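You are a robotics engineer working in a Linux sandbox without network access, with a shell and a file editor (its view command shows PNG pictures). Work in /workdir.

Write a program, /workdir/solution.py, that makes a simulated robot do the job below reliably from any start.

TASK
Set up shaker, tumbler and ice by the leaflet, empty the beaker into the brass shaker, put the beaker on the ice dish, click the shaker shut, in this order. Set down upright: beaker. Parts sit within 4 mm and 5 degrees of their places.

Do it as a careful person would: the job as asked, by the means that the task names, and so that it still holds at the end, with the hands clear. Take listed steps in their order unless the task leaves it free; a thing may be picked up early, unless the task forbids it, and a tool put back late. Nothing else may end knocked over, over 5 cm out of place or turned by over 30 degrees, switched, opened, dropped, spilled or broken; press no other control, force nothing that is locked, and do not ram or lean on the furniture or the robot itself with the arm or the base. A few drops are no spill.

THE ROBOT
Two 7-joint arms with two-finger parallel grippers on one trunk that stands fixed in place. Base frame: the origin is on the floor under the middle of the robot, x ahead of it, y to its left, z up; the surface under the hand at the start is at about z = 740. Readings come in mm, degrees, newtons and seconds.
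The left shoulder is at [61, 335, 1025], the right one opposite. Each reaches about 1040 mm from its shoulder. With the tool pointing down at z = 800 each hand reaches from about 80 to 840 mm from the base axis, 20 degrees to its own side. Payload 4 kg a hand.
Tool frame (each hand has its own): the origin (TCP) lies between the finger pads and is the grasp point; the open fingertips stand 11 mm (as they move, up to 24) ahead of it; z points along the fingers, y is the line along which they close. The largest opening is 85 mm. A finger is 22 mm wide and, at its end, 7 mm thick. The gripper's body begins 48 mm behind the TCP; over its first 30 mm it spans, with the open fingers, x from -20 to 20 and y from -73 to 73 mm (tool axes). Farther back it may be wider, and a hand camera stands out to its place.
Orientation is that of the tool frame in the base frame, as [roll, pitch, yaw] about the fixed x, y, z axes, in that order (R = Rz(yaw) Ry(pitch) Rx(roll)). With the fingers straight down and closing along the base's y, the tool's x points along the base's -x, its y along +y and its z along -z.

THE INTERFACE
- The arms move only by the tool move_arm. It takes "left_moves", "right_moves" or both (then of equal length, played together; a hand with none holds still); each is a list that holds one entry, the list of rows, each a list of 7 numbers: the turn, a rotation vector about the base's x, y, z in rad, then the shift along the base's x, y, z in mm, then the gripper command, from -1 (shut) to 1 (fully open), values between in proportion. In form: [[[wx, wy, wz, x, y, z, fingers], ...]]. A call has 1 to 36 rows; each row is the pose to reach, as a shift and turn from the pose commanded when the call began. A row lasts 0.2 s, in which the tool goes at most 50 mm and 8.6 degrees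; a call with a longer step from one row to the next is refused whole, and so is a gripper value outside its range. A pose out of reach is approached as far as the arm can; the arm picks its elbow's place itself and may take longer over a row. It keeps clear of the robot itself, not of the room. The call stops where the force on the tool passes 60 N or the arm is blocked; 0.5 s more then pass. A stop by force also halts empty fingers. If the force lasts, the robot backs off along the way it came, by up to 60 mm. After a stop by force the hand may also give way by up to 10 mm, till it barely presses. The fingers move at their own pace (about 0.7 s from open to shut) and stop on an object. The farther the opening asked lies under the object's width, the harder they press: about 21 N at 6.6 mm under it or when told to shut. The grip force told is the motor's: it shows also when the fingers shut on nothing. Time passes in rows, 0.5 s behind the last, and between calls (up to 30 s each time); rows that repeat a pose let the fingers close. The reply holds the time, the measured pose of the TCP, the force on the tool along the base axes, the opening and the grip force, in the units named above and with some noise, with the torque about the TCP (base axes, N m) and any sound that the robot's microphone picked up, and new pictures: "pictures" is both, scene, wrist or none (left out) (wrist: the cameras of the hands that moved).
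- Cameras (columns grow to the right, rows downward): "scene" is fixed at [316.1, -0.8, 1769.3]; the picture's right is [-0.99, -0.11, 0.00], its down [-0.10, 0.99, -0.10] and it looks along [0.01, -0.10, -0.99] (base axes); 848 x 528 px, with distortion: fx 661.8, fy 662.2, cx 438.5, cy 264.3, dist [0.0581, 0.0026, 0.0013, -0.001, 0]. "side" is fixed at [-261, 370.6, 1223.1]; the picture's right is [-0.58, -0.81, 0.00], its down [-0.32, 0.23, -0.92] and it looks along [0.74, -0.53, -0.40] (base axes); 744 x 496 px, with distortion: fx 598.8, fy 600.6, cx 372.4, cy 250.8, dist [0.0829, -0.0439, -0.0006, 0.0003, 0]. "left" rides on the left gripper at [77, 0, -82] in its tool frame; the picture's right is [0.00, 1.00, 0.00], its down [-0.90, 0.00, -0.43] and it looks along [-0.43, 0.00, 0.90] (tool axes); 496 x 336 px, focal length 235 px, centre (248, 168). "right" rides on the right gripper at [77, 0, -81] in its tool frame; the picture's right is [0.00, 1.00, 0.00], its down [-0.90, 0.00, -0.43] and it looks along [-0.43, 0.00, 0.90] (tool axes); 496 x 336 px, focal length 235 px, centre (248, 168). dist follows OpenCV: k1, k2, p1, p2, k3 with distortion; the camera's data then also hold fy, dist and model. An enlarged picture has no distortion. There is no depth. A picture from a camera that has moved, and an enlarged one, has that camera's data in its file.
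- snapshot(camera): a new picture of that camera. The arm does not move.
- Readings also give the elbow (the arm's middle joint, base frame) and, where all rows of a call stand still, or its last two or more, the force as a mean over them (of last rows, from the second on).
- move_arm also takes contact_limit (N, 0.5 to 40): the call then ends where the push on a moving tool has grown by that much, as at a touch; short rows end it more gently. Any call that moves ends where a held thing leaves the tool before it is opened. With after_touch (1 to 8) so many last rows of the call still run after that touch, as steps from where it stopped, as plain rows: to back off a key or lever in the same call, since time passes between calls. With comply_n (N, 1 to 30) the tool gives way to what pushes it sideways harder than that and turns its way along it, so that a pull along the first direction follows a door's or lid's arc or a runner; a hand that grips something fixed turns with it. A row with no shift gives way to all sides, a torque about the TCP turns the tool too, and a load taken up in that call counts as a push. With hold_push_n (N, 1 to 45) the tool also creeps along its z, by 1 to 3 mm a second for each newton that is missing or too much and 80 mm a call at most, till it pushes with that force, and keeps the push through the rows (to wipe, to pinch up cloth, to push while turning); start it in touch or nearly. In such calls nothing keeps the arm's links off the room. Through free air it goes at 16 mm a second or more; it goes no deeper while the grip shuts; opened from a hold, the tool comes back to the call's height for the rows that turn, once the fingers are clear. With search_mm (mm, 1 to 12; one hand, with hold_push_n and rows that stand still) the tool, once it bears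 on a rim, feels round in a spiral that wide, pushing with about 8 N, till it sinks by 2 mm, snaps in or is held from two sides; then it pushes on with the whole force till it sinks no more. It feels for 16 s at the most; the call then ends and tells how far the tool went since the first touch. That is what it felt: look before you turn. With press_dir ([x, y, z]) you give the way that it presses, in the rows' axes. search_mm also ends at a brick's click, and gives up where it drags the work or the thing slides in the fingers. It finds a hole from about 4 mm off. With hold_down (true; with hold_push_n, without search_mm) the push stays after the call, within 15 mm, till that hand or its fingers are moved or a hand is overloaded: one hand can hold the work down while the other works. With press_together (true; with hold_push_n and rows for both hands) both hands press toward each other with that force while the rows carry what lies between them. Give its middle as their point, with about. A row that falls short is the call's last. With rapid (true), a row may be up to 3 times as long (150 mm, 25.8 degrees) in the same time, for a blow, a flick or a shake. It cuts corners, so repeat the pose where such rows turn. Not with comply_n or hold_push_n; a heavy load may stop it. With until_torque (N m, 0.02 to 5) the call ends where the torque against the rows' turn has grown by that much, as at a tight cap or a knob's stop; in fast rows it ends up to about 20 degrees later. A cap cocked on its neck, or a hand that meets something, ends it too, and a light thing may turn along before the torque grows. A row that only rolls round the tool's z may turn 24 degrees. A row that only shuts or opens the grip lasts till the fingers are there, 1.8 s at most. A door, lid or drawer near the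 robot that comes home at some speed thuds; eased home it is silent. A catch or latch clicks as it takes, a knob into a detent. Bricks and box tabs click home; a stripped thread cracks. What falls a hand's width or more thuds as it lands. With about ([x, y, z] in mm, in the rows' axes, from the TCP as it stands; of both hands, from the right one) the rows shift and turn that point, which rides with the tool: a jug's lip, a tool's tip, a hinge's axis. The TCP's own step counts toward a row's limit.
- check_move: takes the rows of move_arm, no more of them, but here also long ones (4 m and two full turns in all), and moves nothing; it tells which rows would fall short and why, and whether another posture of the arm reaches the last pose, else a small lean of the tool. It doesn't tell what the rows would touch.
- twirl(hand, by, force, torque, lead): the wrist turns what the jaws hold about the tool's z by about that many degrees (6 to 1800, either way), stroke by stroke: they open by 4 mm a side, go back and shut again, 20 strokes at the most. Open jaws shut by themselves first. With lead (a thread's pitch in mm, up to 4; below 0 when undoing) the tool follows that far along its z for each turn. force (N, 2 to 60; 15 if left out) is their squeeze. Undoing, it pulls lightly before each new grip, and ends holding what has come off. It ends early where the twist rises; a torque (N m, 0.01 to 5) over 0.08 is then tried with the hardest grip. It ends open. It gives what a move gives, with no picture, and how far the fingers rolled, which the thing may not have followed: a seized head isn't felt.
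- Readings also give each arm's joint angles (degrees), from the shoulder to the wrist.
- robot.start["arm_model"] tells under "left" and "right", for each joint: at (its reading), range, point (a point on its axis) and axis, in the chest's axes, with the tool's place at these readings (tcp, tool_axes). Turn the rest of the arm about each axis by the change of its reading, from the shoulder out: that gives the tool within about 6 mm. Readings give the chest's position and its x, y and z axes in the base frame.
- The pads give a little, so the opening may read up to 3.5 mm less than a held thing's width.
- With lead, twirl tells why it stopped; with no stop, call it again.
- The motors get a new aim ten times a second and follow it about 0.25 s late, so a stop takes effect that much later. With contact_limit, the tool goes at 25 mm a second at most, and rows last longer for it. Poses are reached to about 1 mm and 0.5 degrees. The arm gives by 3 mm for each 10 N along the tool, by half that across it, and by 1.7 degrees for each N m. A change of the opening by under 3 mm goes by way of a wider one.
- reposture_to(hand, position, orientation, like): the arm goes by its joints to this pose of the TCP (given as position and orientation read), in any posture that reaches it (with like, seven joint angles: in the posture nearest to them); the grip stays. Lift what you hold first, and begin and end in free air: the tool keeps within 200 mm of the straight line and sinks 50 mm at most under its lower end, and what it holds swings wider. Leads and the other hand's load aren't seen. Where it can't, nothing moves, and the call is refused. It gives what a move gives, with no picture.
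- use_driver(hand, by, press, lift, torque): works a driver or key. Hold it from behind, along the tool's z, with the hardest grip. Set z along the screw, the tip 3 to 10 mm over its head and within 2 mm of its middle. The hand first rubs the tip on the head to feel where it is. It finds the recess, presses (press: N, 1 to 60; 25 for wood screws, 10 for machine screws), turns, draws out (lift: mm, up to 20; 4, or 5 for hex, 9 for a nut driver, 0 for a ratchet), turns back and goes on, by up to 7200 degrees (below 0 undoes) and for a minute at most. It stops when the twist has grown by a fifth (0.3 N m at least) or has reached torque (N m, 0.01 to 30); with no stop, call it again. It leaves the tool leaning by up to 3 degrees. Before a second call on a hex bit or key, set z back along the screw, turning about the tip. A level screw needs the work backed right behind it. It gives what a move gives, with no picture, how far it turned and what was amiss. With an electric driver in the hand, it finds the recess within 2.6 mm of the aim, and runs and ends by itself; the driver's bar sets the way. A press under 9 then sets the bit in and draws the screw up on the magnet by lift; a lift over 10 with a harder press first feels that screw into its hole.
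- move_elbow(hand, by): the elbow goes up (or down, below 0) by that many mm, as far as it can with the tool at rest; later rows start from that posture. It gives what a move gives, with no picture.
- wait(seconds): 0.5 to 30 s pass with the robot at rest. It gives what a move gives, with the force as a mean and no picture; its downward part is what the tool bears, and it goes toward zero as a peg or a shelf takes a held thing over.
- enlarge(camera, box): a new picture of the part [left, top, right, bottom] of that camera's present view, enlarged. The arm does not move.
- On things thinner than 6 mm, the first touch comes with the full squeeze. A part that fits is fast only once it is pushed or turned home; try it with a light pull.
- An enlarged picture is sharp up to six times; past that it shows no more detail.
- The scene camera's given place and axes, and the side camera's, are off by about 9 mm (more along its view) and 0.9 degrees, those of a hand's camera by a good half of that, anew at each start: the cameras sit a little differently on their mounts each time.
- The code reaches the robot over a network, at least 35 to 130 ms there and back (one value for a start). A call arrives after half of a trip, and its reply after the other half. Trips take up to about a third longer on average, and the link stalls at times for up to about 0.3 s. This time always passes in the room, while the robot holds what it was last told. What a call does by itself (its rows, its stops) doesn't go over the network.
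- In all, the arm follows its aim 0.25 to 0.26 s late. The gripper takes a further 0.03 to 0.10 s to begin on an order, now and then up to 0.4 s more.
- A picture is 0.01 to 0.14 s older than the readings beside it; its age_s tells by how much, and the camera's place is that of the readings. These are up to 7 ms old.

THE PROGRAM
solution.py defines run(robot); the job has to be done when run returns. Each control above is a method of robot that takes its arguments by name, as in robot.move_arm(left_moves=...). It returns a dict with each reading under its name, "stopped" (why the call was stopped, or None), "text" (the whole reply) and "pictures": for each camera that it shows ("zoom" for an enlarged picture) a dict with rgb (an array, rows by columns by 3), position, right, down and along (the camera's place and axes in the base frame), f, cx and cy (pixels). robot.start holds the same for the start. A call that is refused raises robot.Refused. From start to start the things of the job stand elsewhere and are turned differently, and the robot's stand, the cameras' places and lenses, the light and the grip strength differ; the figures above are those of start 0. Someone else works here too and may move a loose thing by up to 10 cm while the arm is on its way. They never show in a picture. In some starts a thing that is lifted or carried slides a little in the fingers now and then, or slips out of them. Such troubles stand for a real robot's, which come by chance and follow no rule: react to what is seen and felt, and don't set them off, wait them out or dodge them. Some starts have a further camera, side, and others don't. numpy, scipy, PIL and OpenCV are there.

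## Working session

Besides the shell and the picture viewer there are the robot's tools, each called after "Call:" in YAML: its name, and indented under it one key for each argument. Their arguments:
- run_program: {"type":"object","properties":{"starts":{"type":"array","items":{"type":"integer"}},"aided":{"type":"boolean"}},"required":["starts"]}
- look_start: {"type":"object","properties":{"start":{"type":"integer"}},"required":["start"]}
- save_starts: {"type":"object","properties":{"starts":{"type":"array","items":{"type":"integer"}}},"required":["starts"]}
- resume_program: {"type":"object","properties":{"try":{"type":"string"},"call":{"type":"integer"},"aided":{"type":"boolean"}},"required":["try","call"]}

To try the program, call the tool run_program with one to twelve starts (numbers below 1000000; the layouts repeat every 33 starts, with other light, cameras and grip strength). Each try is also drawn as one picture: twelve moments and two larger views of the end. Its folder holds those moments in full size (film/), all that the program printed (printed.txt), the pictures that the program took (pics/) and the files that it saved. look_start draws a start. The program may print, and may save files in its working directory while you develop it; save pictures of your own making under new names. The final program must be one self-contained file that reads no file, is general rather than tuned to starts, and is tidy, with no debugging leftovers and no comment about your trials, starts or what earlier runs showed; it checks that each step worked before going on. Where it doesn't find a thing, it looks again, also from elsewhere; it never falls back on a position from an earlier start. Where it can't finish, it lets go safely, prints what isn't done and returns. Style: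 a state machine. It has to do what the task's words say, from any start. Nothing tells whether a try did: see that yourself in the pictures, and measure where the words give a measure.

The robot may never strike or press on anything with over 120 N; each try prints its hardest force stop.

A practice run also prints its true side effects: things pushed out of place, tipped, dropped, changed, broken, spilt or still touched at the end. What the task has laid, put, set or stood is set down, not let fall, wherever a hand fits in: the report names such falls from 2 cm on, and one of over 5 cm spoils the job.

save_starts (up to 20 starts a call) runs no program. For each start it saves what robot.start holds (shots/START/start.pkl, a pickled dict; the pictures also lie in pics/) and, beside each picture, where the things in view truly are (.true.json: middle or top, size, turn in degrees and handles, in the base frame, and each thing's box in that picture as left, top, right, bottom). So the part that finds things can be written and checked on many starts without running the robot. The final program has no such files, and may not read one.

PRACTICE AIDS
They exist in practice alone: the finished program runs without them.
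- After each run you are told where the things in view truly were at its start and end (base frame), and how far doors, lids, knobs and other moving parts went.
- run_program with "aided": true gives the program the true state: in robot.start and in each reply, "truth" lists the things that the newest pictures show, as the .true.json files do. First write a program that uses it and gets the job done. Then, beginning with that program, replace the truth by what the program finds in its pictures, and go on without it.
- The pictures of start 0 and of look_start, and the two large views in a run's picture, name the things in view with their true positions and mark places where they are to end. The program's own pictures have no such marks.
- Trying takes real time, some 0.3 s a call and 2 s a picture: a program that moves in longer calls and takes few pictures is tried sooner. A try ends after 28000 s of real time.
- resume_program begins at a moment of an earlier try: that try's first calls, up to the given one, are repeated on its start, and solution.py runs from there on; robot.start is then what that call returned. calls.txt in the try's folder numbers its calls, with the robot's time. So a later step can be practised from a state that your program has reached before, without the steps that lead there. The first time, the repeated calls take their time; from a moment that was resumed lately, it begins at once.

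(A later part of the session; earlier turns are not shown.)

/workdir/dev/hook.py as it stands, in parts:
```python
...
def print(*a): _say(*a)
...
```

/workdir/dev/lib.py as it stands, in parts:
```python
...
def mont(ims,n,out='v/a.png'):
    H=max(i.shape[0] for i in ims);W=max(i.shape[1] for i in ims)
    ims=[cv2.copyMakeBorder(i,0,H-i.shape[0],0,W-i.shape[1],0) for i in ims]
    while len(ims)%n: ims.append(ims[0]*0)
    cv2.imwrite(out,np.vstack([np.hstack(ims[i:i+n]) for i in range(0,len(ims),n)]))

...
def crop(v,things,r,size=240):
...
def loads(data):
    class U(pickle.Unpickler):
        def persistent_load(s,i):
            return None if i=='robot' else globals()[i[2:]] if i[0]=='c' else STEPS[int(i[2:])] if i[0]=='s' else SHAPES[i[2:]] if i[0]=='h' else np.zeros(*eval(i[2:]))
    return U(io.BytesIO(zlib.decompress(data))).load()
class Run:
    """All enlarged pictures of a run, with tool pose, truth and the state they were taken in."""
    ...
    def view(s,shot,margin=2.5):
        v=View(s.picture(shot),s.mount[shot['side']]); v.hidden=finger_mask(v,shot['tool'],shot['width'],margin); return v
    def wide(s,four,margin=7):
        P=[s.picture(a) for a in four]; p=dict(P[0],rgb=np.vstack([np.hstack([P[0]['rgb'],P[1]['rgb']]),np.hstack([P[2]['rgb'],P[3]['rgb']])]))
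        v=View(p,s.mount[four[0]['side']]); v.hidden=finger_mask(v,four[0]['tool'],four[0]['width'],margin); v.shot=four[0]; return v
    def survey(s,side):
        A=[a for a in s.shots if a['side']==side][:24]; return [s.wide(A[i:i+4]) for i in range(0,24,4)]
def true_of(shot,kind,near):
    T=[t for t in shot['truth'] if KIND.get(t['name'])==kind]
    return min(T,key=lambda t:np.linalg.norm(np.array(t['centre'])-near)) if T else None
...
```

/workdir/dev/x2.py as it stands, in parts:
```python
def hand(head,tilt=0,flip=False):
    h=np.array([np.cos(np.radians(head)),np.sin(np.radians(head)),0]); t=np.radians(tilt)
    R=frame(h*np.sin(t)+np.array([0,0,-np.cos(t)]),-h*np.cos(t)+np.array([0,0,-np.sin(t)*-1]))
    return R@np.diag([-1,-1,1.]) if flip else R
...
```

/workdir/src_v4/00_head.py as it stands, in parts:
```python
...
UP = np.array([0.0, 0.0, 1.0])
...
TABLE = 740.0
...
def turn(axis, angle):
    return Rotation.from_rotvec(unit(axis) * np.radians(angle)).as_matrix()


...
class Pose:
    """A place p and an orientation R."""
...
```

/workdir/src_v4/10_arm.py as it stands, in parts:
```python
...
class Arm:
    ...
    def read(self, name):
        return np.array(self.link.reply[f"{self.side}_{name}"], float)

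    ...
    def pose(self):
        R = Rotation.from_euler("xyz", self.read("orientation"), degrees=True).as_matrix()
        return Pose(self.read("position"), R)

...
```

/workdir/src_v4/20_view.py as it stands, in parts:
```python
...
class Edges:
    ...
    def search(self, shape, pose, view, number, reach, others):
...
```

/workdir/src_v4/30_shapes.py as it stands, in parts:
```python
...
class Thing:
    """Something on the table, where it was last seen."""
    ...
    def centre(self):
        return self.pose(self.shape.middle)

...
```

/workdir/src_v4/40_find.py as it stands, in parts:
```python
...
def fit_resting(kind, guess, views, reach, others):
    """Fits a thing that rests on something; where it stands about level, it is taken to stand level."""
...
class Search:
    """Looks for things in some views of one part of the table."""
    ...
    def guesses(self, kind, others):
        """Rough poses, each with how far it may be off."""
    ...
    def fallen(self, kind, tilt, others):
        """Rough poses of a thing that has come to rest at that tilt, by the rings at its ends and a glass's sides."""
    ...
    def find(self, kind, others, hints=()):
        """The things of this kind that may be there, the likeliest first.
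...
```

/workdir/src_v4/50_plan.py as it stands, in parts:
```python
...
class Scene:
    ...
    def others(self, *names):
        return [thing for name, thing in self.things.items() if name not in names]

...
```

```bash
cd /workdir && cat runs/046_start327/log.txt | sed 's/leaflet[^|]*| //' | cut -c1-230 | tail -62
```

```text
   check: left hand would fall short: row 8, 9, 10 (row 8: joint 6, 7 at its end (1 is at the shoulder); short by 21.0 mm and 139.0 degrees; another posture of 
   reposture left
   check: right hand would fall short: row 7, 8, 9, 10 (row 7: joint 6, 7 at its end (1 is at the shoulder); short by 15.0 mm and 114.0 degrees; another posture
   reposture right
calib right [ 1.3 -0.3 -7.9] [-0.1  0.2  0.4] [617.4 -19.8 750. ] 90.11
calib left [-2.1 -5.5  6.9] [-0.6 -0.1  0.6] [618.2 -20.3 750. ] 90.04
[75s #82] stock dish 0.68 [555. 208. 755.] t0 | shaker 0.51 [800. 101. 796.] t62 | beaker 0.60 [716. 275. 806.] t0 | lid 0.56 [ 480. -304.  775.] t8 | strainer 0.60 [ 760. -289.  754.] t2 | tumbler 0.65 [747. -45. 781.] t13 | cap 
[99s #91] ice [(0.54, 'err[-0.  -0.4  0.5] t0/0 y-0'), (0.53, 'err[-0.1 -0.   0.5] t0/0 y0'), (0.08, 'err[132.3  60.4 -22.3] t15/0 y2')]
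[99s #91] choose shaker left grip [ 0.  0. 60.] head -11 lean 18
  #94 hover 0.54 moved [ 0.7  0.9 -0. ] err[ 1.7 -0.4  0.2] t62/62
  #96 hover 0.49 moved [-0.1  1.4 -0. ] err[ 0.9 -0.   0.2] t62/62
  #101 held 0.67 w75.5 prior err[0.8 0.4 0.3] t62/62 fit err[ 1.7 -0.8 -0.4] t62/62
  #104 held 0.56 w75.5 prior err[ 0.8 -0.8  1. ] t0/1 fit err[ 0.1 -0.7  0.1] t0/1
     base stand 0.00 [0. 0. 0.] err[ 0.2 -0.3  0. ] t0/0
  #108 down [1.6 0.4 1.1] head -15 miss 0 [ 0.2  0.3 -0.7]
   reposture left
[142s #118]  check 0.57 off [1.8 1.1 0. ] err[ 0.9 -0.1 -0.5] t0/0 free 0.62 err[-0.7 -0.3  0.7] t2/0
Done: the shaker in the large well
[149s #120] choose tumbler right grip [ 0.  0. 50.] head 15 lean 9
  #123 hover 0.74 moved [-0.3  4.  -0. ] err[-1.3  1.9  0.4] t13/12
  #128 held 0.63 w64.5 prior err[-1.1  0.6 -0.8] t12/14 fit err[-1.8  0.  -0.7] t12/14
   reposture right
  #133 held 0.68 w64.5 prior err[-0.5 -1.3 -0.5] t0/2 fit err[-0.5  0.2  1.2] t0/2
     base stand 0.40 [-0.9 -0.7 -0. ] err[-0.7 -1.  -0. ] t0/0
  #137 down [0.1 0.4 4. ] head 60 miss 0 [-0.7  1.9 -1.7]
[191s #145]  check 0.68 off [-0.3 -0.5 -0. ] err[-1.  -0.6 -0.5] t0/0 free 0.77 err[-1.3 -0.7 -0.6] t1/0
Done: the tumbler in the small well
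[196s #147] choose cube 1 left grip [ 0.  0. 47.] head -3 lean 0
  #150 hover 0.73 moved [ 1.  -0.1  0. ] err[ 1.  -0.4  0.5] t0/0 y0
  #155 held 0.78 w36.7 prior err[ 1.7 -0.   0.7] t0/0 y-0 fit err[ 0.6 -0.2 -1.1] t0/0 y-0
  #158 held 0.76 w36.7 prior err[ 0.8 -0.3 -2. ] t0/0 y-0 fit err[ 0.7 -0.8 -1.2] t0/0 y-0
     base shaker 0.55 [ 0.1 -0.   0. ] err[ 1.1 -0.2 -0.5] t0/0
  #163 down [-1.7 -0.1  0.3] head -0 miss 0 [-0.1  0.7 -1.3]
[223s #169]  ice check [-1.2 -1.2 -0. ] rim 0.59 best 0.75 true [(-1, -1, 780, 0)]
Done: the first cube in the shaker
[223s #169] choose cube 2 left grip [ 0.  0. 47.] head -1 lean 0
  #172 hover 0.69 moved [ 0.9 -0.3 -0. ] err[ 0.8 -0.3  0.5] t0/0 y0
  #177 held 0.77 w37.0 prior err[ 0.4 -0.6 -0.5] t0/0 y0 fit err[ 0.1 -1.2 -1. ] t0/0 y0
  #180 held 0.75 w37.0 prior err[ 0.8 -0.9 -0.9] t0/0 y1 fit err[ 0.6 -1.  -1. ] t0/0 y0
     base shaker 0.52 [-0.5  0.3  0. ] err[ 0.6  0.2 -0.5] t0/0
  #185 down [-1.1  0.5  0.5] head 0 miss 0 [-0.3  0.2 -1.3]
[250s #191]  ice check [-1.5  1.4 -0. ] rim 0.62 best 0.77 true [(-1, -2, 780, 0), (-1, 1, 817, 0)]
Done: the second cube in the shaker
Trouble: there is no room to handle the cube
[250s #191] choose beaker left grip [ 0.  0. 68.] head -15 lean 52
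  #194 hover 0.72 moved [-0.7 -0.6  0. ] err[-0.4 -0.7 -0.4] t0/0
  #196 hover 0.65 moved [-0.4 -0.2 -0. ] err[-0.1 -0.3 -0.4] t0/0
  #201 held 0.72 w56.1 prior err[-0.  0.  0.] t0/0 fit err[-2.7  0.1 -0.7] t6/0
  #204 held 0.74 w56.1 prior err[-2.7  0.5 -1. ] t0/5 fit err[-4.4  0.6 -1.2] t3/5
  #207 down [-0.2 -0.3  1.3] head -15 miss 0 [-1.  -1.1 -1.9]
[287s #227] stock dish 0.68 [555. 208. 755.] t0 | lid 0.56 [ 480. -304.  775.] t8 | strainer 0.60 [ 760. -289.  754.] t2 | cap 0.62 [ 644. -392.  752.] t0 | cube 3 0.08 [687. 330. 750.] t15
[317s #277] stock dish 0.68 [555. 208. 755.] t0 | lid 0.56 [ 480. -304.  775.] t8 | strainer 0.60 [ 760. -289.  754.] t2 | cap 0.62 [ 644. -392.  752.] t0 | cube 3 0.08 [687. 330. 750.] t15
[344s #315] stock dish 0.68 [555. 208. 755.] t0 | lid 0.56 [ 480. -304.  775.] t8 | strainer 0.60 [ 760. -289.  754.] t2 | cap 0.62 [ 644. -392.  752.] t0 | cube 3 0.08 [687. 330. 750.] t15
[377s #365] stock dish 0.68 [555. 208. 755.] t0 | lid 0.56 [ 480. -304.  775.] t8 | strainer 0.60 [ 760. -289.  754.] t2 | cap 0.62 [ 644. -392.  752.] t0 | cube 3 0.08 [687. 330. 750.] t15
Not found: beaker
Not done: the third cube in the tumbler; the ice dish lying level; the beaker emptied into the shaker and stood on the dish; the strainer in the shaker; the lid clicked on; the cap clicked on
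```

View /workdir/runs/046_start327/film.png

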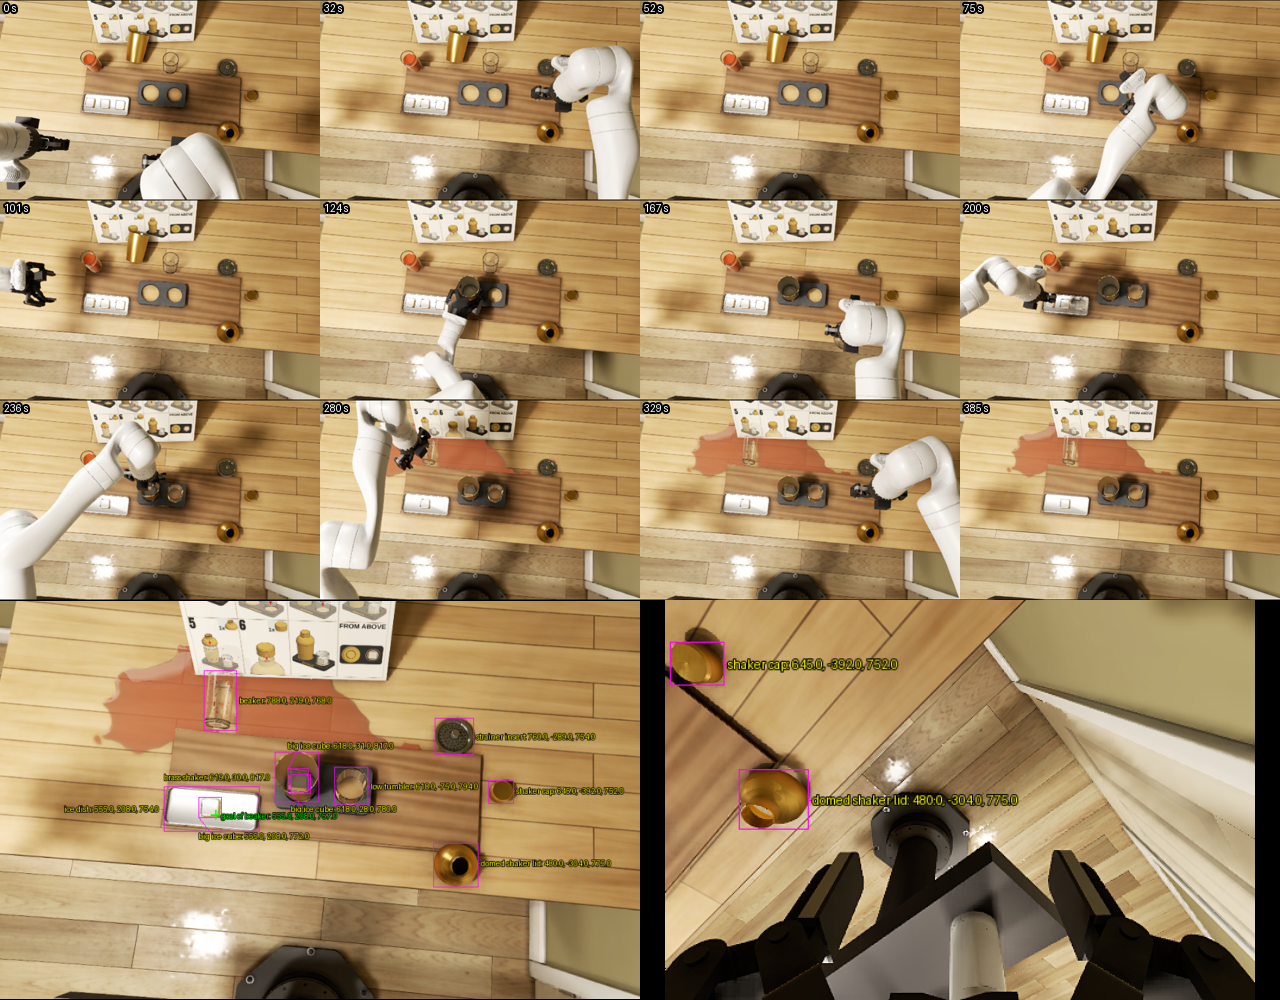

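```bash
cd /workdir && cat > dev/u25.py <<'E'
exec(open('/workdir/dev/lib.py').read())
R=Run('046_start327')
for c in R.ck:
    if 191<=c[0]<=212:
        j=loads(c[3]); print(c[0],c[1],j.target and j.target.pose.p, j.hand.arm.aim.p, j.hand.held and (j.hand.arm.aim@j.hand.held.pose).p)
print([ (n,t.pose.p,round(t.pose.yaw)) for n,t in j.scene.things.items() if n in('board','leaflet')])
for i,(n,k,r) in enumerate(R.L['log']):
    if 199<=i+1<=216 and isinstance(r,dict):
        print(i+1,n,np.array(r.get('left_position',[])),r.get('left_grip_width'),np.array(r.get('left_wrist_force',[])),[(t['centre'],t['tilt']) for t in r.get('truth',[]) if t['name']=='beaker'],[l for l in r.get('text','').splitlines() if 'heard' in l])
ims=[]
for s in R.shots:
    if s['call'] in (201,204): 
        v=R.view(s); c=[c for c in R.ck if c[1]=='let_down' and c[0]>=204][0]; ims.append(v.rgb[:,:,::-1])
mont(ims,2)
E
python3 dev/u25.py; sed -n 125,205p src/40_find.py
```

```text
191 choose [619.59  29.18 798.31] [567.34  56.76 963.48] None
191 approach [704.27 226.92 750.  ] [567.34  56.76 963.48] None
196 grasp [704.27 226.92 750.  ] [662.99 289.2  861.09] None
200 carry [704.27 226.92 750.  ] [716.95 275.38 844.29] [715.82 275.13 775.89]
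204 let_down [704.27 226.92 750.  ] [706.66 226.93 864.45] [699.89 227.69 794.84]
207 release [704.27 226.92 750.  ] [707.6 226.7 821.2] [704.15 226.52 751.34]
209 look_again [704.27 226.92 750.  ] [648.78 242.59 855.67] None
[('board', array([618.18, -20.28, 740.  ]), 90), ('leaflet', array([851.38,  71.51, 740.  ]), 7)]
199 move_arm [716.9 274.6 818.4] 56.1 [0.6 0.8 0. ] [([716.0, 275.0, 806.0], 0)] []
200 move_arm [716.  275.8 843.8] 56.1 [-0.3  0.4 -2.9] [([715.0, 276.0, 832.0], 0)] []
201 enlarge [] None [] [([715.0, 276.0, 831.0], 0)] []
202 check_move [] None [] [([715.0, 276.0, 831.0], 0)] []
203 move_arm [704.8 227.4 863.8] 56.1 [-0.8  0.1 -2.1] [([705.0, 227.0, 851.0], 5)] []
204 enlarge [] None [] [([705.0, 227.0, 851.0], 5)] []
205 move_arm [708.2 226.6 837.8] 56.1 [ 0.8 -0.5 -3. ] [([709.0, 227.0, 825.0], 9)] []
206 move_arm [707.3 227.7 829.9] 56.1 [ 0.3 -0.7 -3.7] [([708.0, 227.0, 817.0], 8)] []
207 move_arm [707.6 226.7 821.2] 56.1 [-1.  -1.1 -1.9] [([708.0, 227.0, 809.0], 8)] []
208 move_arm [707.6 226.7 821.3] 85.3 [-0.6  0.  -0.7] [([788.0, 219.0, 768.0], 89)] []
209 move_arm [648.9 243.  855.3] 85.3 [-0.3  0.1 -0.2] [([788.0, 219.0, 768.0], 89)] []
210 check_move [] None [] [([788.0, 219.0, 768.0], 89)] []
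211 move_arm [694.  208.1 960.4] 85.3 [ 0.4 -0.2 -0.1] [([788.0, 219.0, 768.0], 89)] []
212 enlarge [] None [] [([788.0, 219.0, 768.0], 89)] []
213 enlarge [] None [] [([788.0, 219.0, 768.0], 89)] []
214 enlarge [] None [] [([788.0, 219.0, 768.0], 89)] []
215 enlarge [] None [] [([788.0, 219.0, 768.0], 89)] []
216 check_move [] None [] [([788.0, 219.0, 768.0], 89)] []
    """The height of the table, board, stand or dish under each point."""
    points = np.atleast_2d(points)
    return np.max([np.full(len(points), TABLE)] + [other.top(points) for other in others if other.kind in GROUND], 0)


def grounded(thing, others):
    """The thing's pose, raised or lowered till it rests on what is under it."""
    skin = thing.shape.skin()
    points = thing.pose(skin - 3 * unit(skin * [1, 1, 0]))
    return thing.pose.shifted(UP * (ground(points, others) - points[:, 2]).max())


def stays_level(shape, pose, others, margin):
    """Whether a thing of this shape, set down level at this pose, has its middle that far within what bears it."""
    foot, under = shape.skin() * [1, 1, 0], [other for other in others if other.kind != "stand"]
    return (ground(pose(circle(margin, 0)[0]), under) > ground(pose(foot), under).max() - 1).all()


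def tilted(tilt, azimuth):
    return turn(level(azimuth + 90), tilt)


def grey_share(points, views, limit):
    """In what share of their views the points are less warm than the limit, or much less than the view as a whole."""
    grey, count = np.zeros((2, len(points)))
    for view in views:
        shown, colours = view.colours(points)
        grey[shown] += warmth(colours) < max(limit, 0.6 * np.median(warmth(view.rgb[::16, ::16])))
        count += shown
    return float(np.mean((grey + 0.05) / (count + 0.1)))


def looks_right(thing, views):
    """From 0 to 1, how well the colours at the thing's pose suit its kind."""
    if thing.kind in ("cube", "stand", "beaker"):
        return 1.0
    if thing.kind == "leaflet":
        margin = stroke([5, -200, 10], [5, 200, 10])
        return float(np.interp(grey_share(thing.pose(margin[0]), views, 0.25), [0.3, 0.9], [0, 1]))
    if thing.kind == "dish":
        lines = [oblong(84, 29, 8, 5), oblong(107, 51, 20, 5)] + [stroke([x, -27, 5], [x, 27, 5]) for x in (-85, 85)]
        within, around, *ends = (grey_share(thing.pose(line[0]), views, 0.14) for line in lines)
        return float(np.interp(min(within, min(ends) + 0.15, 1.3 - around), [0.3, 0.8], [0, 1]))
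    sides = [thing.pose(thing.shape.near_side(thing.pose.local(view.camera.p))) for view in views]
    colours = np.vstack([view.colours(side)[1] for view, side in zip(views, sides)])
    colours = colours[colours[:, 0] < 250]
    if len(colours) < 8:
        return 0.7
    brass = float(np.interp(brassiness(colours).mean(), [0.15, 0.45], [0, 1]))
    if thing.kind in ("strainer", "tumbler"):
        return (1 - 0.7 * brass) * float(np.interp(np.median(redness(colours)), [0.1, 0.2], [1, 0]))
    return brass


def right_way_up(cap, views):
    """How well the cap's upper end suits its pose: its top is evenly bright, and its hollow is not."""
    upright = cap.pose.axis[2] > 0
    disc = cap.pose(np.vstack([circle(radius, cap.shape.height * upright, 16)[0] for radius in (6, 12, 17)]))
    reds = [view.colours(disc)[1][:, 0] + 10 for view in views]
    evenness = [np.percentile(red, 10) / np.percentile(red, 90) for red in reds if len(red) > 30]
    if not evenness or abs(cap.pose.axis[2]) < 0.7:
        return 0.9
    return float(np.interp(np.median(evenness), [0.3, 0.6], [0.7, 1] if upright else [1, 0.6]))


def holds_drink(view, beaker):
    colours = view.colours(beaker.pose(np.vstack([circle(radius, 10, 12)[0] for radius in (6, 12, 18)])))[1]
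    return len(colours) > 0 and np.median(redness(colours)) > 0.1


def clashes(thing, others):
    """Whether the thing would take up the room of another one."""
    for other in others:
        if other.kind == "board" or other.kind in GROUND and thing.kind not in ("dish", "leaflet"):
            continue
        a, b = sorted((thing, other), key=lambda one: one.shape.radius)
        if b.distance(a.centre) < (-5 if b.kind == "leaflet" else 0.75 * min(a.shape.radius, a.shape.height / 2)):
            return True
    return False
```

View /workdir/v/a.png

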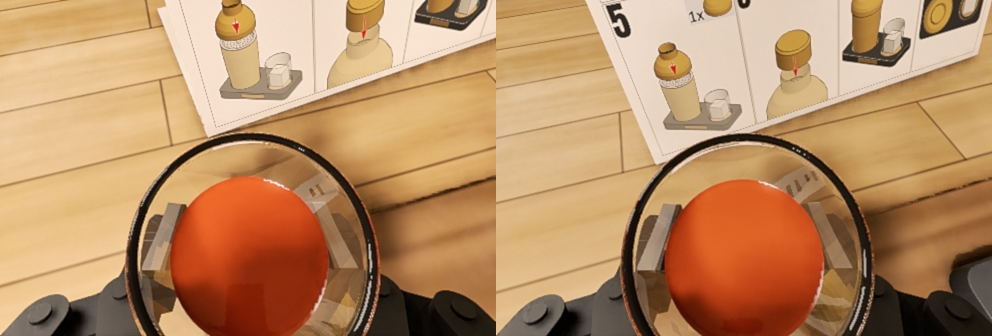

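```bash
cd /workdir && cat > dev/u26.py <<'E'
import glob,re
for f in sorted(glob.glob('runs/0[2-4]*/log.txt')):
    L=open(f).read().splitlines(); out=[]; on=False
    for l in L:
        if ' choose ' in l:
            on='choose beaker' in l
            if on: out.append('| g'+re.search(r'grip \[.* (\d+)\.',l).group(1))
        m=re.search(r'held ([\d.]+) w5[56]\S* prior err\[(.*?)\] t(\d+)/(\d+) fit err\[(.*?)\] t(\d+)/(\d+)',l)
        if on and m: out.append(f'{m.group(3)}>{m.group(6)}/{m.group(7)}')
    if out:
        s=' '.join(out); v=[tuple(map(int,re.split('[>/]',a))) for a in out if '>' in a]
        if any(max(a)>2 for a in v): print(f.split('/')[1],s)
print(len(glob.glob('runs/0[2-4]*/log.txt')))
E
python3 dev/u26.py; grep -h "choose beaker" runs/0[2-4]*/log.txt | grep -o "lean [0-9]*" | sort | uniq -c
```

```text
025_start40 | g62 0>0/0 0>0/1 0>4/4 4>4/4 1>1/1
030_start131 | g68 0>1/0 0>1/1 0>1/0 1>0/0 0>3/1
031_start113 | g68 0>2/0 0>1/2 0>4/5 4>5/5 0>1/1
031_start118 | g62 0>0/0 0>0/0 0>3/3 3>3/3 0>0/0
032_start139 | g62 0>0/0 0>0/0 0>6/15 6>6/15 0>6/8 | g62 0>0/0 0>0/0 0>0/0 0>0/0 0>0/0
033_start221 | g62 | g62 0>1/0 9>9/10 10>10/10 9>9/10 9>9/10 10>10/10 9>9/9 9>9/9 9>9/9 10>10/10 9>9/9 9>9/9 9>9/9 10>10/10 10>10/10 10>10/10 10>10/10 0>0/0 | g62 0>0/0 10>10/10 9>9/9 9>9/9 9>9/9 10>10/10 9>9/9 10>10/10 10>10/10 10>10/10 9>9/9 10>10/10 9>9/9 10>10/10 10>10/10 10>10/10 10>10/10 0>0/0 | g62 0>0/0 9>10/10 10>10/10 9>9/10 9>10/10 10>10/10 10>10/10 10>10/10 9>9/9 10>10/10 9>9/9 10>10/10 9>9/10 9>9/10 9>9/10 9>9/9 10>10/10 0>0/0 | g62 0>0/0 9>9/9 9>9/10 9>9/10 9>9/10 9>9/10 9>9/10 9>9/10 9>9/9 9>9/10 9>9/10 9>9/10 9>9/10 9>9/10 10>10/10 9>9/10 9>9/10 0>1/0 | g62 | g68 0>2/0 9>9/10 9>9/11 9>9/11 9>10/11 9>11/10 9>9/9 9>9/10 9>10/10 9>9/9 9>11/10 9>9/9 9>11/10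 10>9/9 9>9/9 9>11/9 9>9/9 0>2/1 | g62
036_start136 | g68 0>2/0 0>1/3 0>1/2 1>2/2 0>1/0
046_start327 | g68 0>6/0 0>3/5
046_start332 | g62 0>6/0 0>2/6 0>5/5 5>5/5 0>1/1
77
      6 lean 52
     71 lean 65
```

```bash
cd /workdir && cat > dev/u27.py <<'E'
exec(open('/workdir/dev/lib.py').read())
R=Run('046_start327'); j=R.job
V=R.survey('right')+R.survey('left')
A=[s for s in R.shots if 82<s['call']<=91]; C=[R.view(s) for s in A]; print(len(C))
oth=[t for n,t in j.scene.things.items() if not n.startswith('cube')]
for views in (V,C+V):
    S=Search(views,j.scene['dish'].centre,200)
    print([ (Thing('cube',g).centre.round().tolist()) for g,_ in S.guesses('cube',oth)])
    print([(t.centre.round().tolist(),round(t.pose.tilt),round(t.score,2)) for t in S.find('cube',oth)])
t=fit_resting('cube',Pose([555,208,754],turn(UP,4)),V,4,oth); print(t.centre,t.score)
ims=[crop(v,[t],120,300) for v in V+C]
mont([i for i in ims if i is not None],5)
E
python3 dev/u27.py; grep -h " ice \[" runs/0[2-4]*/log.txt | grep -o "(0\.[0-9]*" | tr -d '(' | sort -n | head -12 | tr '\n' ' '
```

```text
3
[[555.0, 144.0, 773.0], [556.0, 207.0, 773.0], [556.0, 267.0, 773.0], [556.0, 284.0, 777.0], [541.0, 207.0, 773.0], [419.0, 224.0, 758.0], [684.0, 323.0, 768.0], [556.0, 181.0, 773.0], [556.0, 125.0, 773.0], [539.0, 144.0, 773.0]]
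[([555.0, 269.0, 772.0], 0, np.float64(0.51)), ([555.0, 146.0, 773.0], 0, np.float64(0.51)), ([684.0, 328.0, 763.0], 10, np.float64(0.47)), ([555.0, 209.0, 773.0], 0, np.float64(0.47)), ([414.0, 226.0, 760.0], 6, np.float64(0.29))]
[[555.0, 207.0, 773.0], [556.0, 269.0, 773.0], [556.0, 146.0, 773.0], [539.0, 207.0, 773.0], [556.0, 284.0, 777.0], [705.0, 270.0, 768.0], [556.0, 172.0, 773.0], [574.0, 209.0, 778.0], [556.0, 112.0, 773.0], [555.0, 130.0, 778.0]]
[([555.0, 146.0, 773.0], 0, np.float64(0.53)), ([555.0, 208.0, 773.0], 0, np.float64(0.49)), ([555.0, 270.0, 772.0], 0, np.float64(0.48)), ([555.0, 108.0, 774.0], 8, np.float64(0.2))]
[554.8  208.64 772.51] 0.4663336415922522
0.08 0.31 0.32 0.34 0.41 0.42 0.42 0.43 0.43 0.43 0.43 0.44 
```

View /workdir/v/a.png

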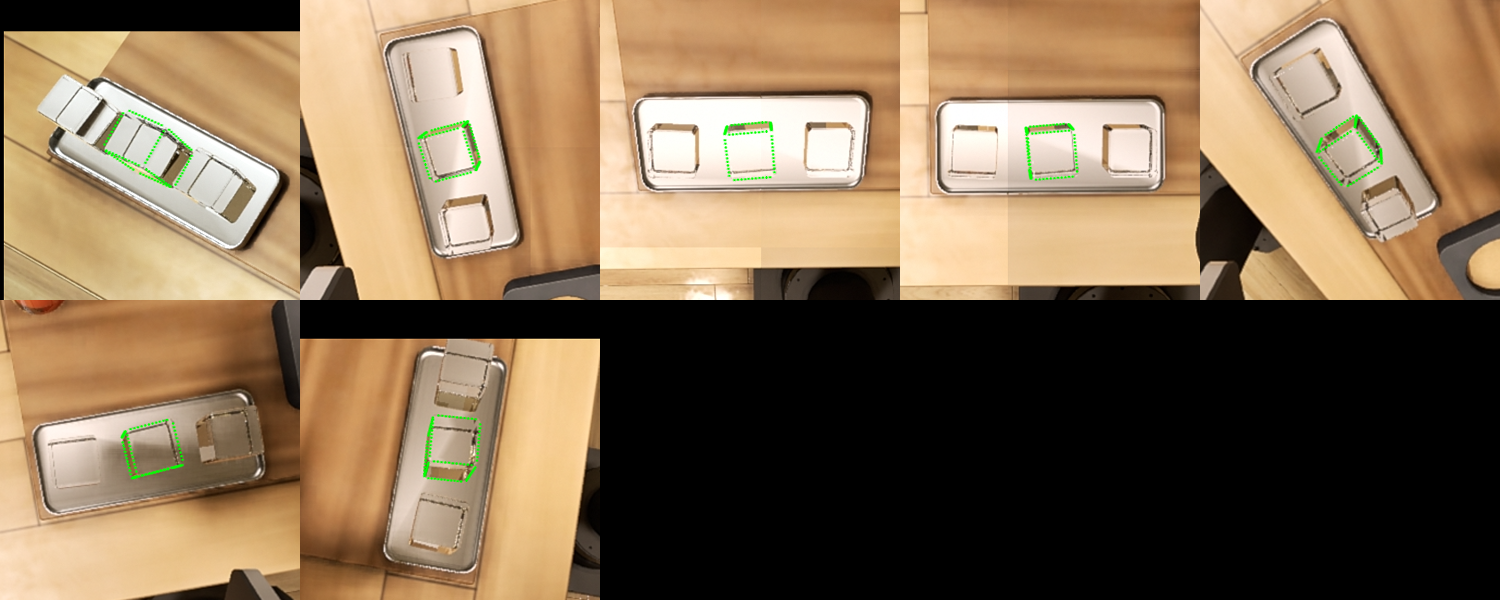

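```bash
cd /workdir && grep -v "elbow\|repost\|check:" runs/046_start314/log.txt | sed 's/leaflet[^|]*| //' | cut -c1-330 | grep -A22 " ice \[\|no room" | grep -v "^  #\|base \|Done" | head -40; echo; grep -v "elbow\|repost\|check:" runs/046_start320/log.txt | sed 's/leaflet[^|]*| //' | cut -c1-230 | grep -A200 "Done: the third" | head -80
```

```text
[94s #91] ice [(0.49, 'err[ 1.8  0.  -1. ] t11/11 y-1'), (0.48, 'err[1.3 0.  0.5] t0/0 y-1'), (0.41, 'err[131.2  54.4 -18.7] t10/11 y3')]
[101s #93] choose shaker right grip [ 3.  -5.3 79.5] head 120 lean 60
[163s #135]  check 0.52 off [0.5 1.3 0. ] err[ 0.7 -0.6 -0.5] t0/0 free 0.63 err[-0.8 -2.3  1.3] t2/0
[163s #135] choose tumbler right grip [ 0.  0. 47.] head -59 lean 16
[205s #160]  check 0.70 off [-0.4  0.6  0. ] err[ 0.7 -0.2 -0.4] t0/0 free 0.75 err[ 0.5 -0.7 -0.3] t1/0
--
Trouble: there is no room to handle the cube
[288s #220] choose beaker right grip [ 0.  0. 62.] head 45 lean 65
[341s #260] stock dish 0.61 [426. 214. 757.] t0 | lid 0.57 [ 515. -488.  773.] t8 | strainer 0.68 [ 586. -169.  761.] t13 | cap 0.61 [ 320. -419.  752.] t0 | beaker 0.71 [624. 294. 795.] t0 | cube 3 0.35 [559. 204. 771.] t13
[341s #260] choose cube 3 left grip [ 0.  0. 47.] head -90 lean 13
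Trouble: the cube 3 is not where it was
[357s #281] stock dish 0.61 [426. 214. 757.] t0 | lid 0.57 [ 515. -488.  773.] t8 | strainer 0.68 [ 586. -169.  761.] t13 | cap 0.61 [ 320. -419.  752.] t0 | beaker 0.71 [624. 294. 795.] t0 | cube 3 0.47 [409.  83. 769.] t0
[363s #283] choose cube 3 right grip [ 0.  0. 47.] head 94 lean 0
[390s #305]  ice check [ 1.3  0.4 -0. ] rim 0.78 best 0.59 true [(1, 1, 784, 0)]
Trouble: the dish does not lie firmly
[405s #325] stock lid 0.57 [ 515. -488.  773.] t8 | strainer 0.68 [ 586. -169.  761.] t13 | cap 0.61 [ 320. -419.  752.] t0 | beaker 0.71 [624. 294. 795.] t0 | dish 0.78 [426. 215. 755.] t5
[405s #325] choose dish left grip [ 0.   0.  18.5] head -83 lean 5

Done: the third cube in the tumbler
Trouble: the dish does not lie firmly
[278s #231] stock beaker 0.70 [518. 239. 794.] t0 | lid 0.58 [ 435. -466.  777.] t10 | strainer 0.64 [ 570. -363.  763.] t0 | cap 0.67 [ 348. -170.  757.] t16
[316s #283] stock beaker 0.70 [518. 239. 794.] t0 | lid 0.58 [ 435. -466.  777.] t10 | strainer 0.64 [ 570. -363.  763.] t0 | cap 0.67 [ 348. -170.  757.] t16 | dish 0.47 [349.  91. 750.] t16
Trouble: the dish does not lie firmly
[331s #303] stock beaker 0.70 [518. 239. 794.] t0 | lid 0.58 [ 435. -466.  777.] t10 | strainer 0.64 [ 570. -363.  763.] t0 | cap 0.67 [ 348. -170.  757.] t16 | dish 0.36 [348.  90. 742.] t11
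Trouble: the dish does not lie firmly
[351s #323] stock beaker 0.70 [518. 239. 794.] t0 | lid 0.58 [ 435. -466.  777.] t10 | strainer 0.64 [ 570. -363.  763.] t0 | cap 0.67 [ 348. -170.  757.] t16 | dish 0.39 [348.  90. 742.] t6
Trouble: the dish does not lie firmly
[371s #343] stock beaker 0.70 [518. 239. 794.] t0 | lid 0.58 [ 435. -466.  777.] t10 | strainer 0.64 [ 570. -363.  763.] t0 | cap 0.67 [ 348. -170.  757.] t16 | dish 0.38 [348.  91. 750.] t12
[371s #343] choose dish left grip [ 0.   0.  18.5] head 263 lean 12
  #348 hover 0.56 moved [-0.  -3.1  0. ] err[-1.  -2.7 -1.6] t12/9
  #350 hover 0.53 moved [-0.4 -3.8 -0. ] err[-1.3 -3.4 -1.6] t12/9
  #357 held 0.56 w77.9 prior err[ 0.5 -4.  -2.3] t12/10 fit err[ -2.8 -12.9  -1.6] t11/10
  #360 held 0.51 w77.9 prior err[ -3.9 -12.5  -0.6] t0/2 fit err[-3.8  0.3 -5. ] t1/2
  #363 down [ 1.3 -1.1 -3.6] head 264 miss 0 [-0.3  0.4 -0.9]
     dish 0.45 err[-0.2  0.9  0.5] t0/0 rel [0. 0.]
[418s #373]  check 0.45 off [ 3.9 -0.8  0. ] err[-0.2  0.9  0.5] t0/0 free 0.47 err[-0.2  0.8  1.2] t1/0
Done: the ice dish lying level
  pour 45 [[ -0. 225.  14.]]
[418s #373] choose beaker left grip [ 0.  0. 62.] head 255 lean 65
  #376 hover 0.65 moved [-0.1 -1.3  0. ] err[-0.7 -0.3 -2.3] t0/0
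  #378 hover 0.64 moved [ 0.2 -2.2  0. ] err[-0.3 -1.1 -2.3] t0/0
  #383 held 0.73 w55.5 prior err[ 0.6 -1.1 -2.4] t1/0 fit err[-0.9  0.7 -0.2] t1/0
  pour 40 [[  0. 225.  14.]]
  #387 held 0.67 w55.5 prior err[-0.8  1.2 -0. ] t1/1 fit err[-1.7  1.2 -1. ] t1/1
  #393 held 0.70 w55.5 prior err[-1.4  0.8 -1.4] t1/1 fit err[-1.3  0.4 -1.6] t1/1
  #394 held 0.70 w55.5 prior err[-1.3  0.4 -1.6] t1/1 fit err[-1.3  0.5 -1.3] t1/1
  #397 held 0.70 w55.5 prior err[-1.2  0.7 -0.4] t0/0 fit err[-0.6  0.8  0.5] t0/0
     over dish True
  #401 down [-0.4  0.3  0.8] head 249 miss 0 [0.8 0.6 0.5]
     dish 0.32 err[-0.3  1.   0.5] t0/0 rel [-0.3 -0.6]
[489s #411]  check 0.69 off [-0.4 -0.5  0. ] err[-0.6  0.4 -0.3] t0/0 free 0.69 err[-0.8  0.2 -0. ] t0/0
Done: the beaker emptied into the shaker and stood on the dish
[495s #413] choose strainer right grip [ 0.  0. 35.] head 15 lean 0
  #416 hover 0.74 moved [-0.9 -0.  -0. ] err[-0.8  0.8  0.4] t0/0
Trouble: the fingers do not hold the strainer as they should
[519s #441] stock lid 0.58 [ 435. -466.  777.] t10 | cap 0.67 [ 348. -170.  757.] t16 | strainer 0.45 [ 508. -331.  762.] t148
Trouble: the strainer has fallen over
[544s #459] stock lid 0.58 [ 435. -466.  777.] t10 | cap 0.67 [ 348. -170.  757.] t16 | strainer 0.40 [ 508. -329.  763.] t0
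[544s #459] choose strainer right grip [ 0.  0. 35.] head 30 lean 0
  #462 hover 0.38 moved [ 1.2  1.  -0. ] err[ 4.  -3.7  0.5] t0/0
  #467 held 0.68 w15.8 prior err[ 1.   0.6 -0. ] t0/0 fit err[-1.1 -0.   0.2] t0/0
  #470 held 0.65 w15.8 prior err[-0.3 -0.3 -0.4] t0/0 fit err[-0.5 -0.  -0.7] t0/0
     base shaker 0.49 [-0.4 -0.1  0. ] err[-0.1  1.2 -0.5] t0/0
  #474 down [-0.2 -0.3 -0.5] head 30 miss 0 [-0.4 -0.8  0.1]
[583s #484]  check 0.70 off [ 0.8  0.5 -0. ] err[-0.3  0.7 -0.2] t0/0 free 0.70 err[-0.3  0.6 -0.4] t1/0
Done: the strainer in the shaker
[583s #484] choose lid right grip [ 0.  0. 62.] head 0 lean 10
  #487 hover 0.64 moved [-0.8 -0.1  0. ] err[-0.2  1.4  0.7] t10/10
  #492 held 0.61 w39.2 prior err[-0.1  0.2  0.3] t10/10 fit err[0.3 1.2 1.3] t10/10
  #495 held 0.62 w39.2 prior err[-0.4  1.4  1.2] t0/1 fit err[-0.6  1.1 -0. ] t1/1
     base shaker 0.60 [0.7 0.3 0. ] err[ 0.5  1.5 -0.5] t0/0
  #499 down [-0.8 -0.2  1.9] head 15 miss 0 [0.5 0.2 1. ]
   #500 stopped in row 14 (right hand): TOUCH's line, as far along as  ['heard: snap'] [469.9 -70.1 930.3] [-0.7 -0.9  0.3] 39.2
[619s #509]  check 0.54 off [ 0. -0.  0.] err[ 0.6  0.5 -0.2] t0/0 free 0.61 err[0.3 0.3 1.3] t1/0
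Done: the lid clicked on
[625s #511] choose cap left grip [ 0.  0. 32.] head -14 lean 16
  #514 hover 0.78 moved [-0.4 -1.2  0. ] err[-0.7  0.2 -0.7] t16/16
  #519 held 0.70 w45.9 prior err[-0.4  0.7 -0.6] t16/16 fit err[-0.   0.3 -0.6] t16/16
  #522 held 0.70 w45.9 prior err[-0.7 -0.1  0.1] t0/1 fit err[-0.5  0.1 -0.2] t0/1
     base lid 0.62 [-0.4 -0.7  0. ] err[ 0.2 -0.3 -0.2] t0/0
  #526 down [ 0.4 -0.1  1.2] head -15 miss 0 [ 0.7 -0.2  0. ]
   #527 stopped in row 12 (left hand): TOUCH's line, as far along as t ['heard: snap'] [468.6 -70.1 937.7] [-0.8 -0.4  0.6] 45.9
[661s #536]  check 0.68 off [-0.7  0.4  0. ] err[-0.5  1.2 -0.3] t0/0 free 0.71 err[-0.6  1.3  0.6] t0/0
Done: the cap clicked on
The job is done.
```

```bash
cd /workdir && cat > dev/u28.py <<'E'
exec(open('/workdir/dev/lib.py').read())
R=Run('046_start320')
def views(a,b):
    A=[s for s in R.shots if a<s['call']<=b]; return [R.wide(A[i:i+4]) for i in range(0,len(A),4)]
ims=[]
for a,b in ((419,441),(441,459)):
    j=loads([c for c in R.ck if c[1]=='look_again' and a<=c[0]<b][0][3]); oth=j.scene.others('strainer')
    V=views(a,b); tr=true_of(V[-1].shot,'strainer',np.array([508,-330,760.])); print(tr and (tr['centre'],tr['tilt']))
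    place=np.append(j.last_seen.p[:2],TABLE+25); S=Search(V,place,190)
    for g,r in S.guesses('strainer',oth)+[(p,7) for p in S.fallen('strainer',151,oth)]:
        t=fit_resting('strainer',g,V,r,oth)
        if t.score>0.25: print('  ',Thing('strainer',g).centre,round(g.tilt),'->',t.centre,round(t.pose.tilt),round(t.score,2))
    t=fit_resting('strainer',Pose([504,-325,750]),V,5,oth); print('  true guess',t.centre,t.pose.tilt,t.score)
    ims+=[crop(v,[t],70,300) for v in V]
mont([i for i in ims if i is not None],6)
E
python3 dev/u28.py; sed -n '/^def fit_pose/,/^def fit_mount/p' src/20_view.py
```

```text
([505.0, -324.0, 763.0], 0)
   [ 513.28 -332.12  759.15] 13 -> [ 508.85 -329.93  759.2 ] 8 0.34
   [ 508.63 -332.68  763.93] 151 -> [ 508.49 -331.44  761.58] 148 0.45
   [ 508.63 -322.18  763.88] 151 -> [ 506.85 -320.09  755.58] 161 0.33
  true guess [ 505.49 -323.03  763.5 ] 0.0005163100388539764 0.7211159462253035
([505.0, -324.0, 763.0], 0)
   [ 509.35 -332.25  759.15] 13 -> [ 507.8  -328.75  763.5 ] 0 0.4
   [ 509.85 -321.91  763.88] 151 -> [ 507.19 -325.93  762.55] 153 0.39
   [ 457.35 -157.41  783.74] 151 -> [ 457.64 -154.73  781.96] 158 0.29
  true guess [ 505.51 -323.07  763.5 ] 0.0004781833681661249 0.6677380749749591
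def fit_pose(shape, pose, views, reach, others=(), freedom=None):
    """Fits a pose that is off by up to reach; gives it with the share of its outline that is seen.

    freedom holds how far the pose is expected to shift along, and turn about, the base's axes.
    """
    freedom = np.array(freedom if freedom is not None else [30, 30, 30, 30, 30, 30], float)
    freedom[3:] = np.radians(freedom[3:])
    spread = np.minimum(freedom, 0.5 * reach / np.array([1, 1, 1] + [1.5 * shape.radius] * 3))
    starts = np.vstack([np.zeros(6), np.random.default_rng(0).normal(size=(11, 6)) * spread])
    done = np.zeros(6)
    for width, slacks in ((1.5 * reach, (reach / 3, reach / 6)), (reach / 2 + 1, (reach / 6, 0.7)), (2, (0.5, 0.3))):
        edges = Edges(shape, pose, views, width, others)
        if edges.count < 12:
            return pose, 0.0
        middle = pose(shape.middle)
        move = edges.settle(edges.levers(middle), starts, 1 / freedom ** 2, slacks, -done)
        pose = pose.turned(Rotation.from_rotvec(move[3:]).as_matrix(), middle).shifted(move[:3])
        done, starts = done + move, np.zeros((1, 6))
    return pose, Edges(shape, pose, views, 2, others).score(0.4 * min(shape.radius, 45) * len(views) ** 0.5)


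def best_fit(fits):
    return max(fits, key=lambda fit: fit[1])


def fit_mount(shape, pose, views):
```

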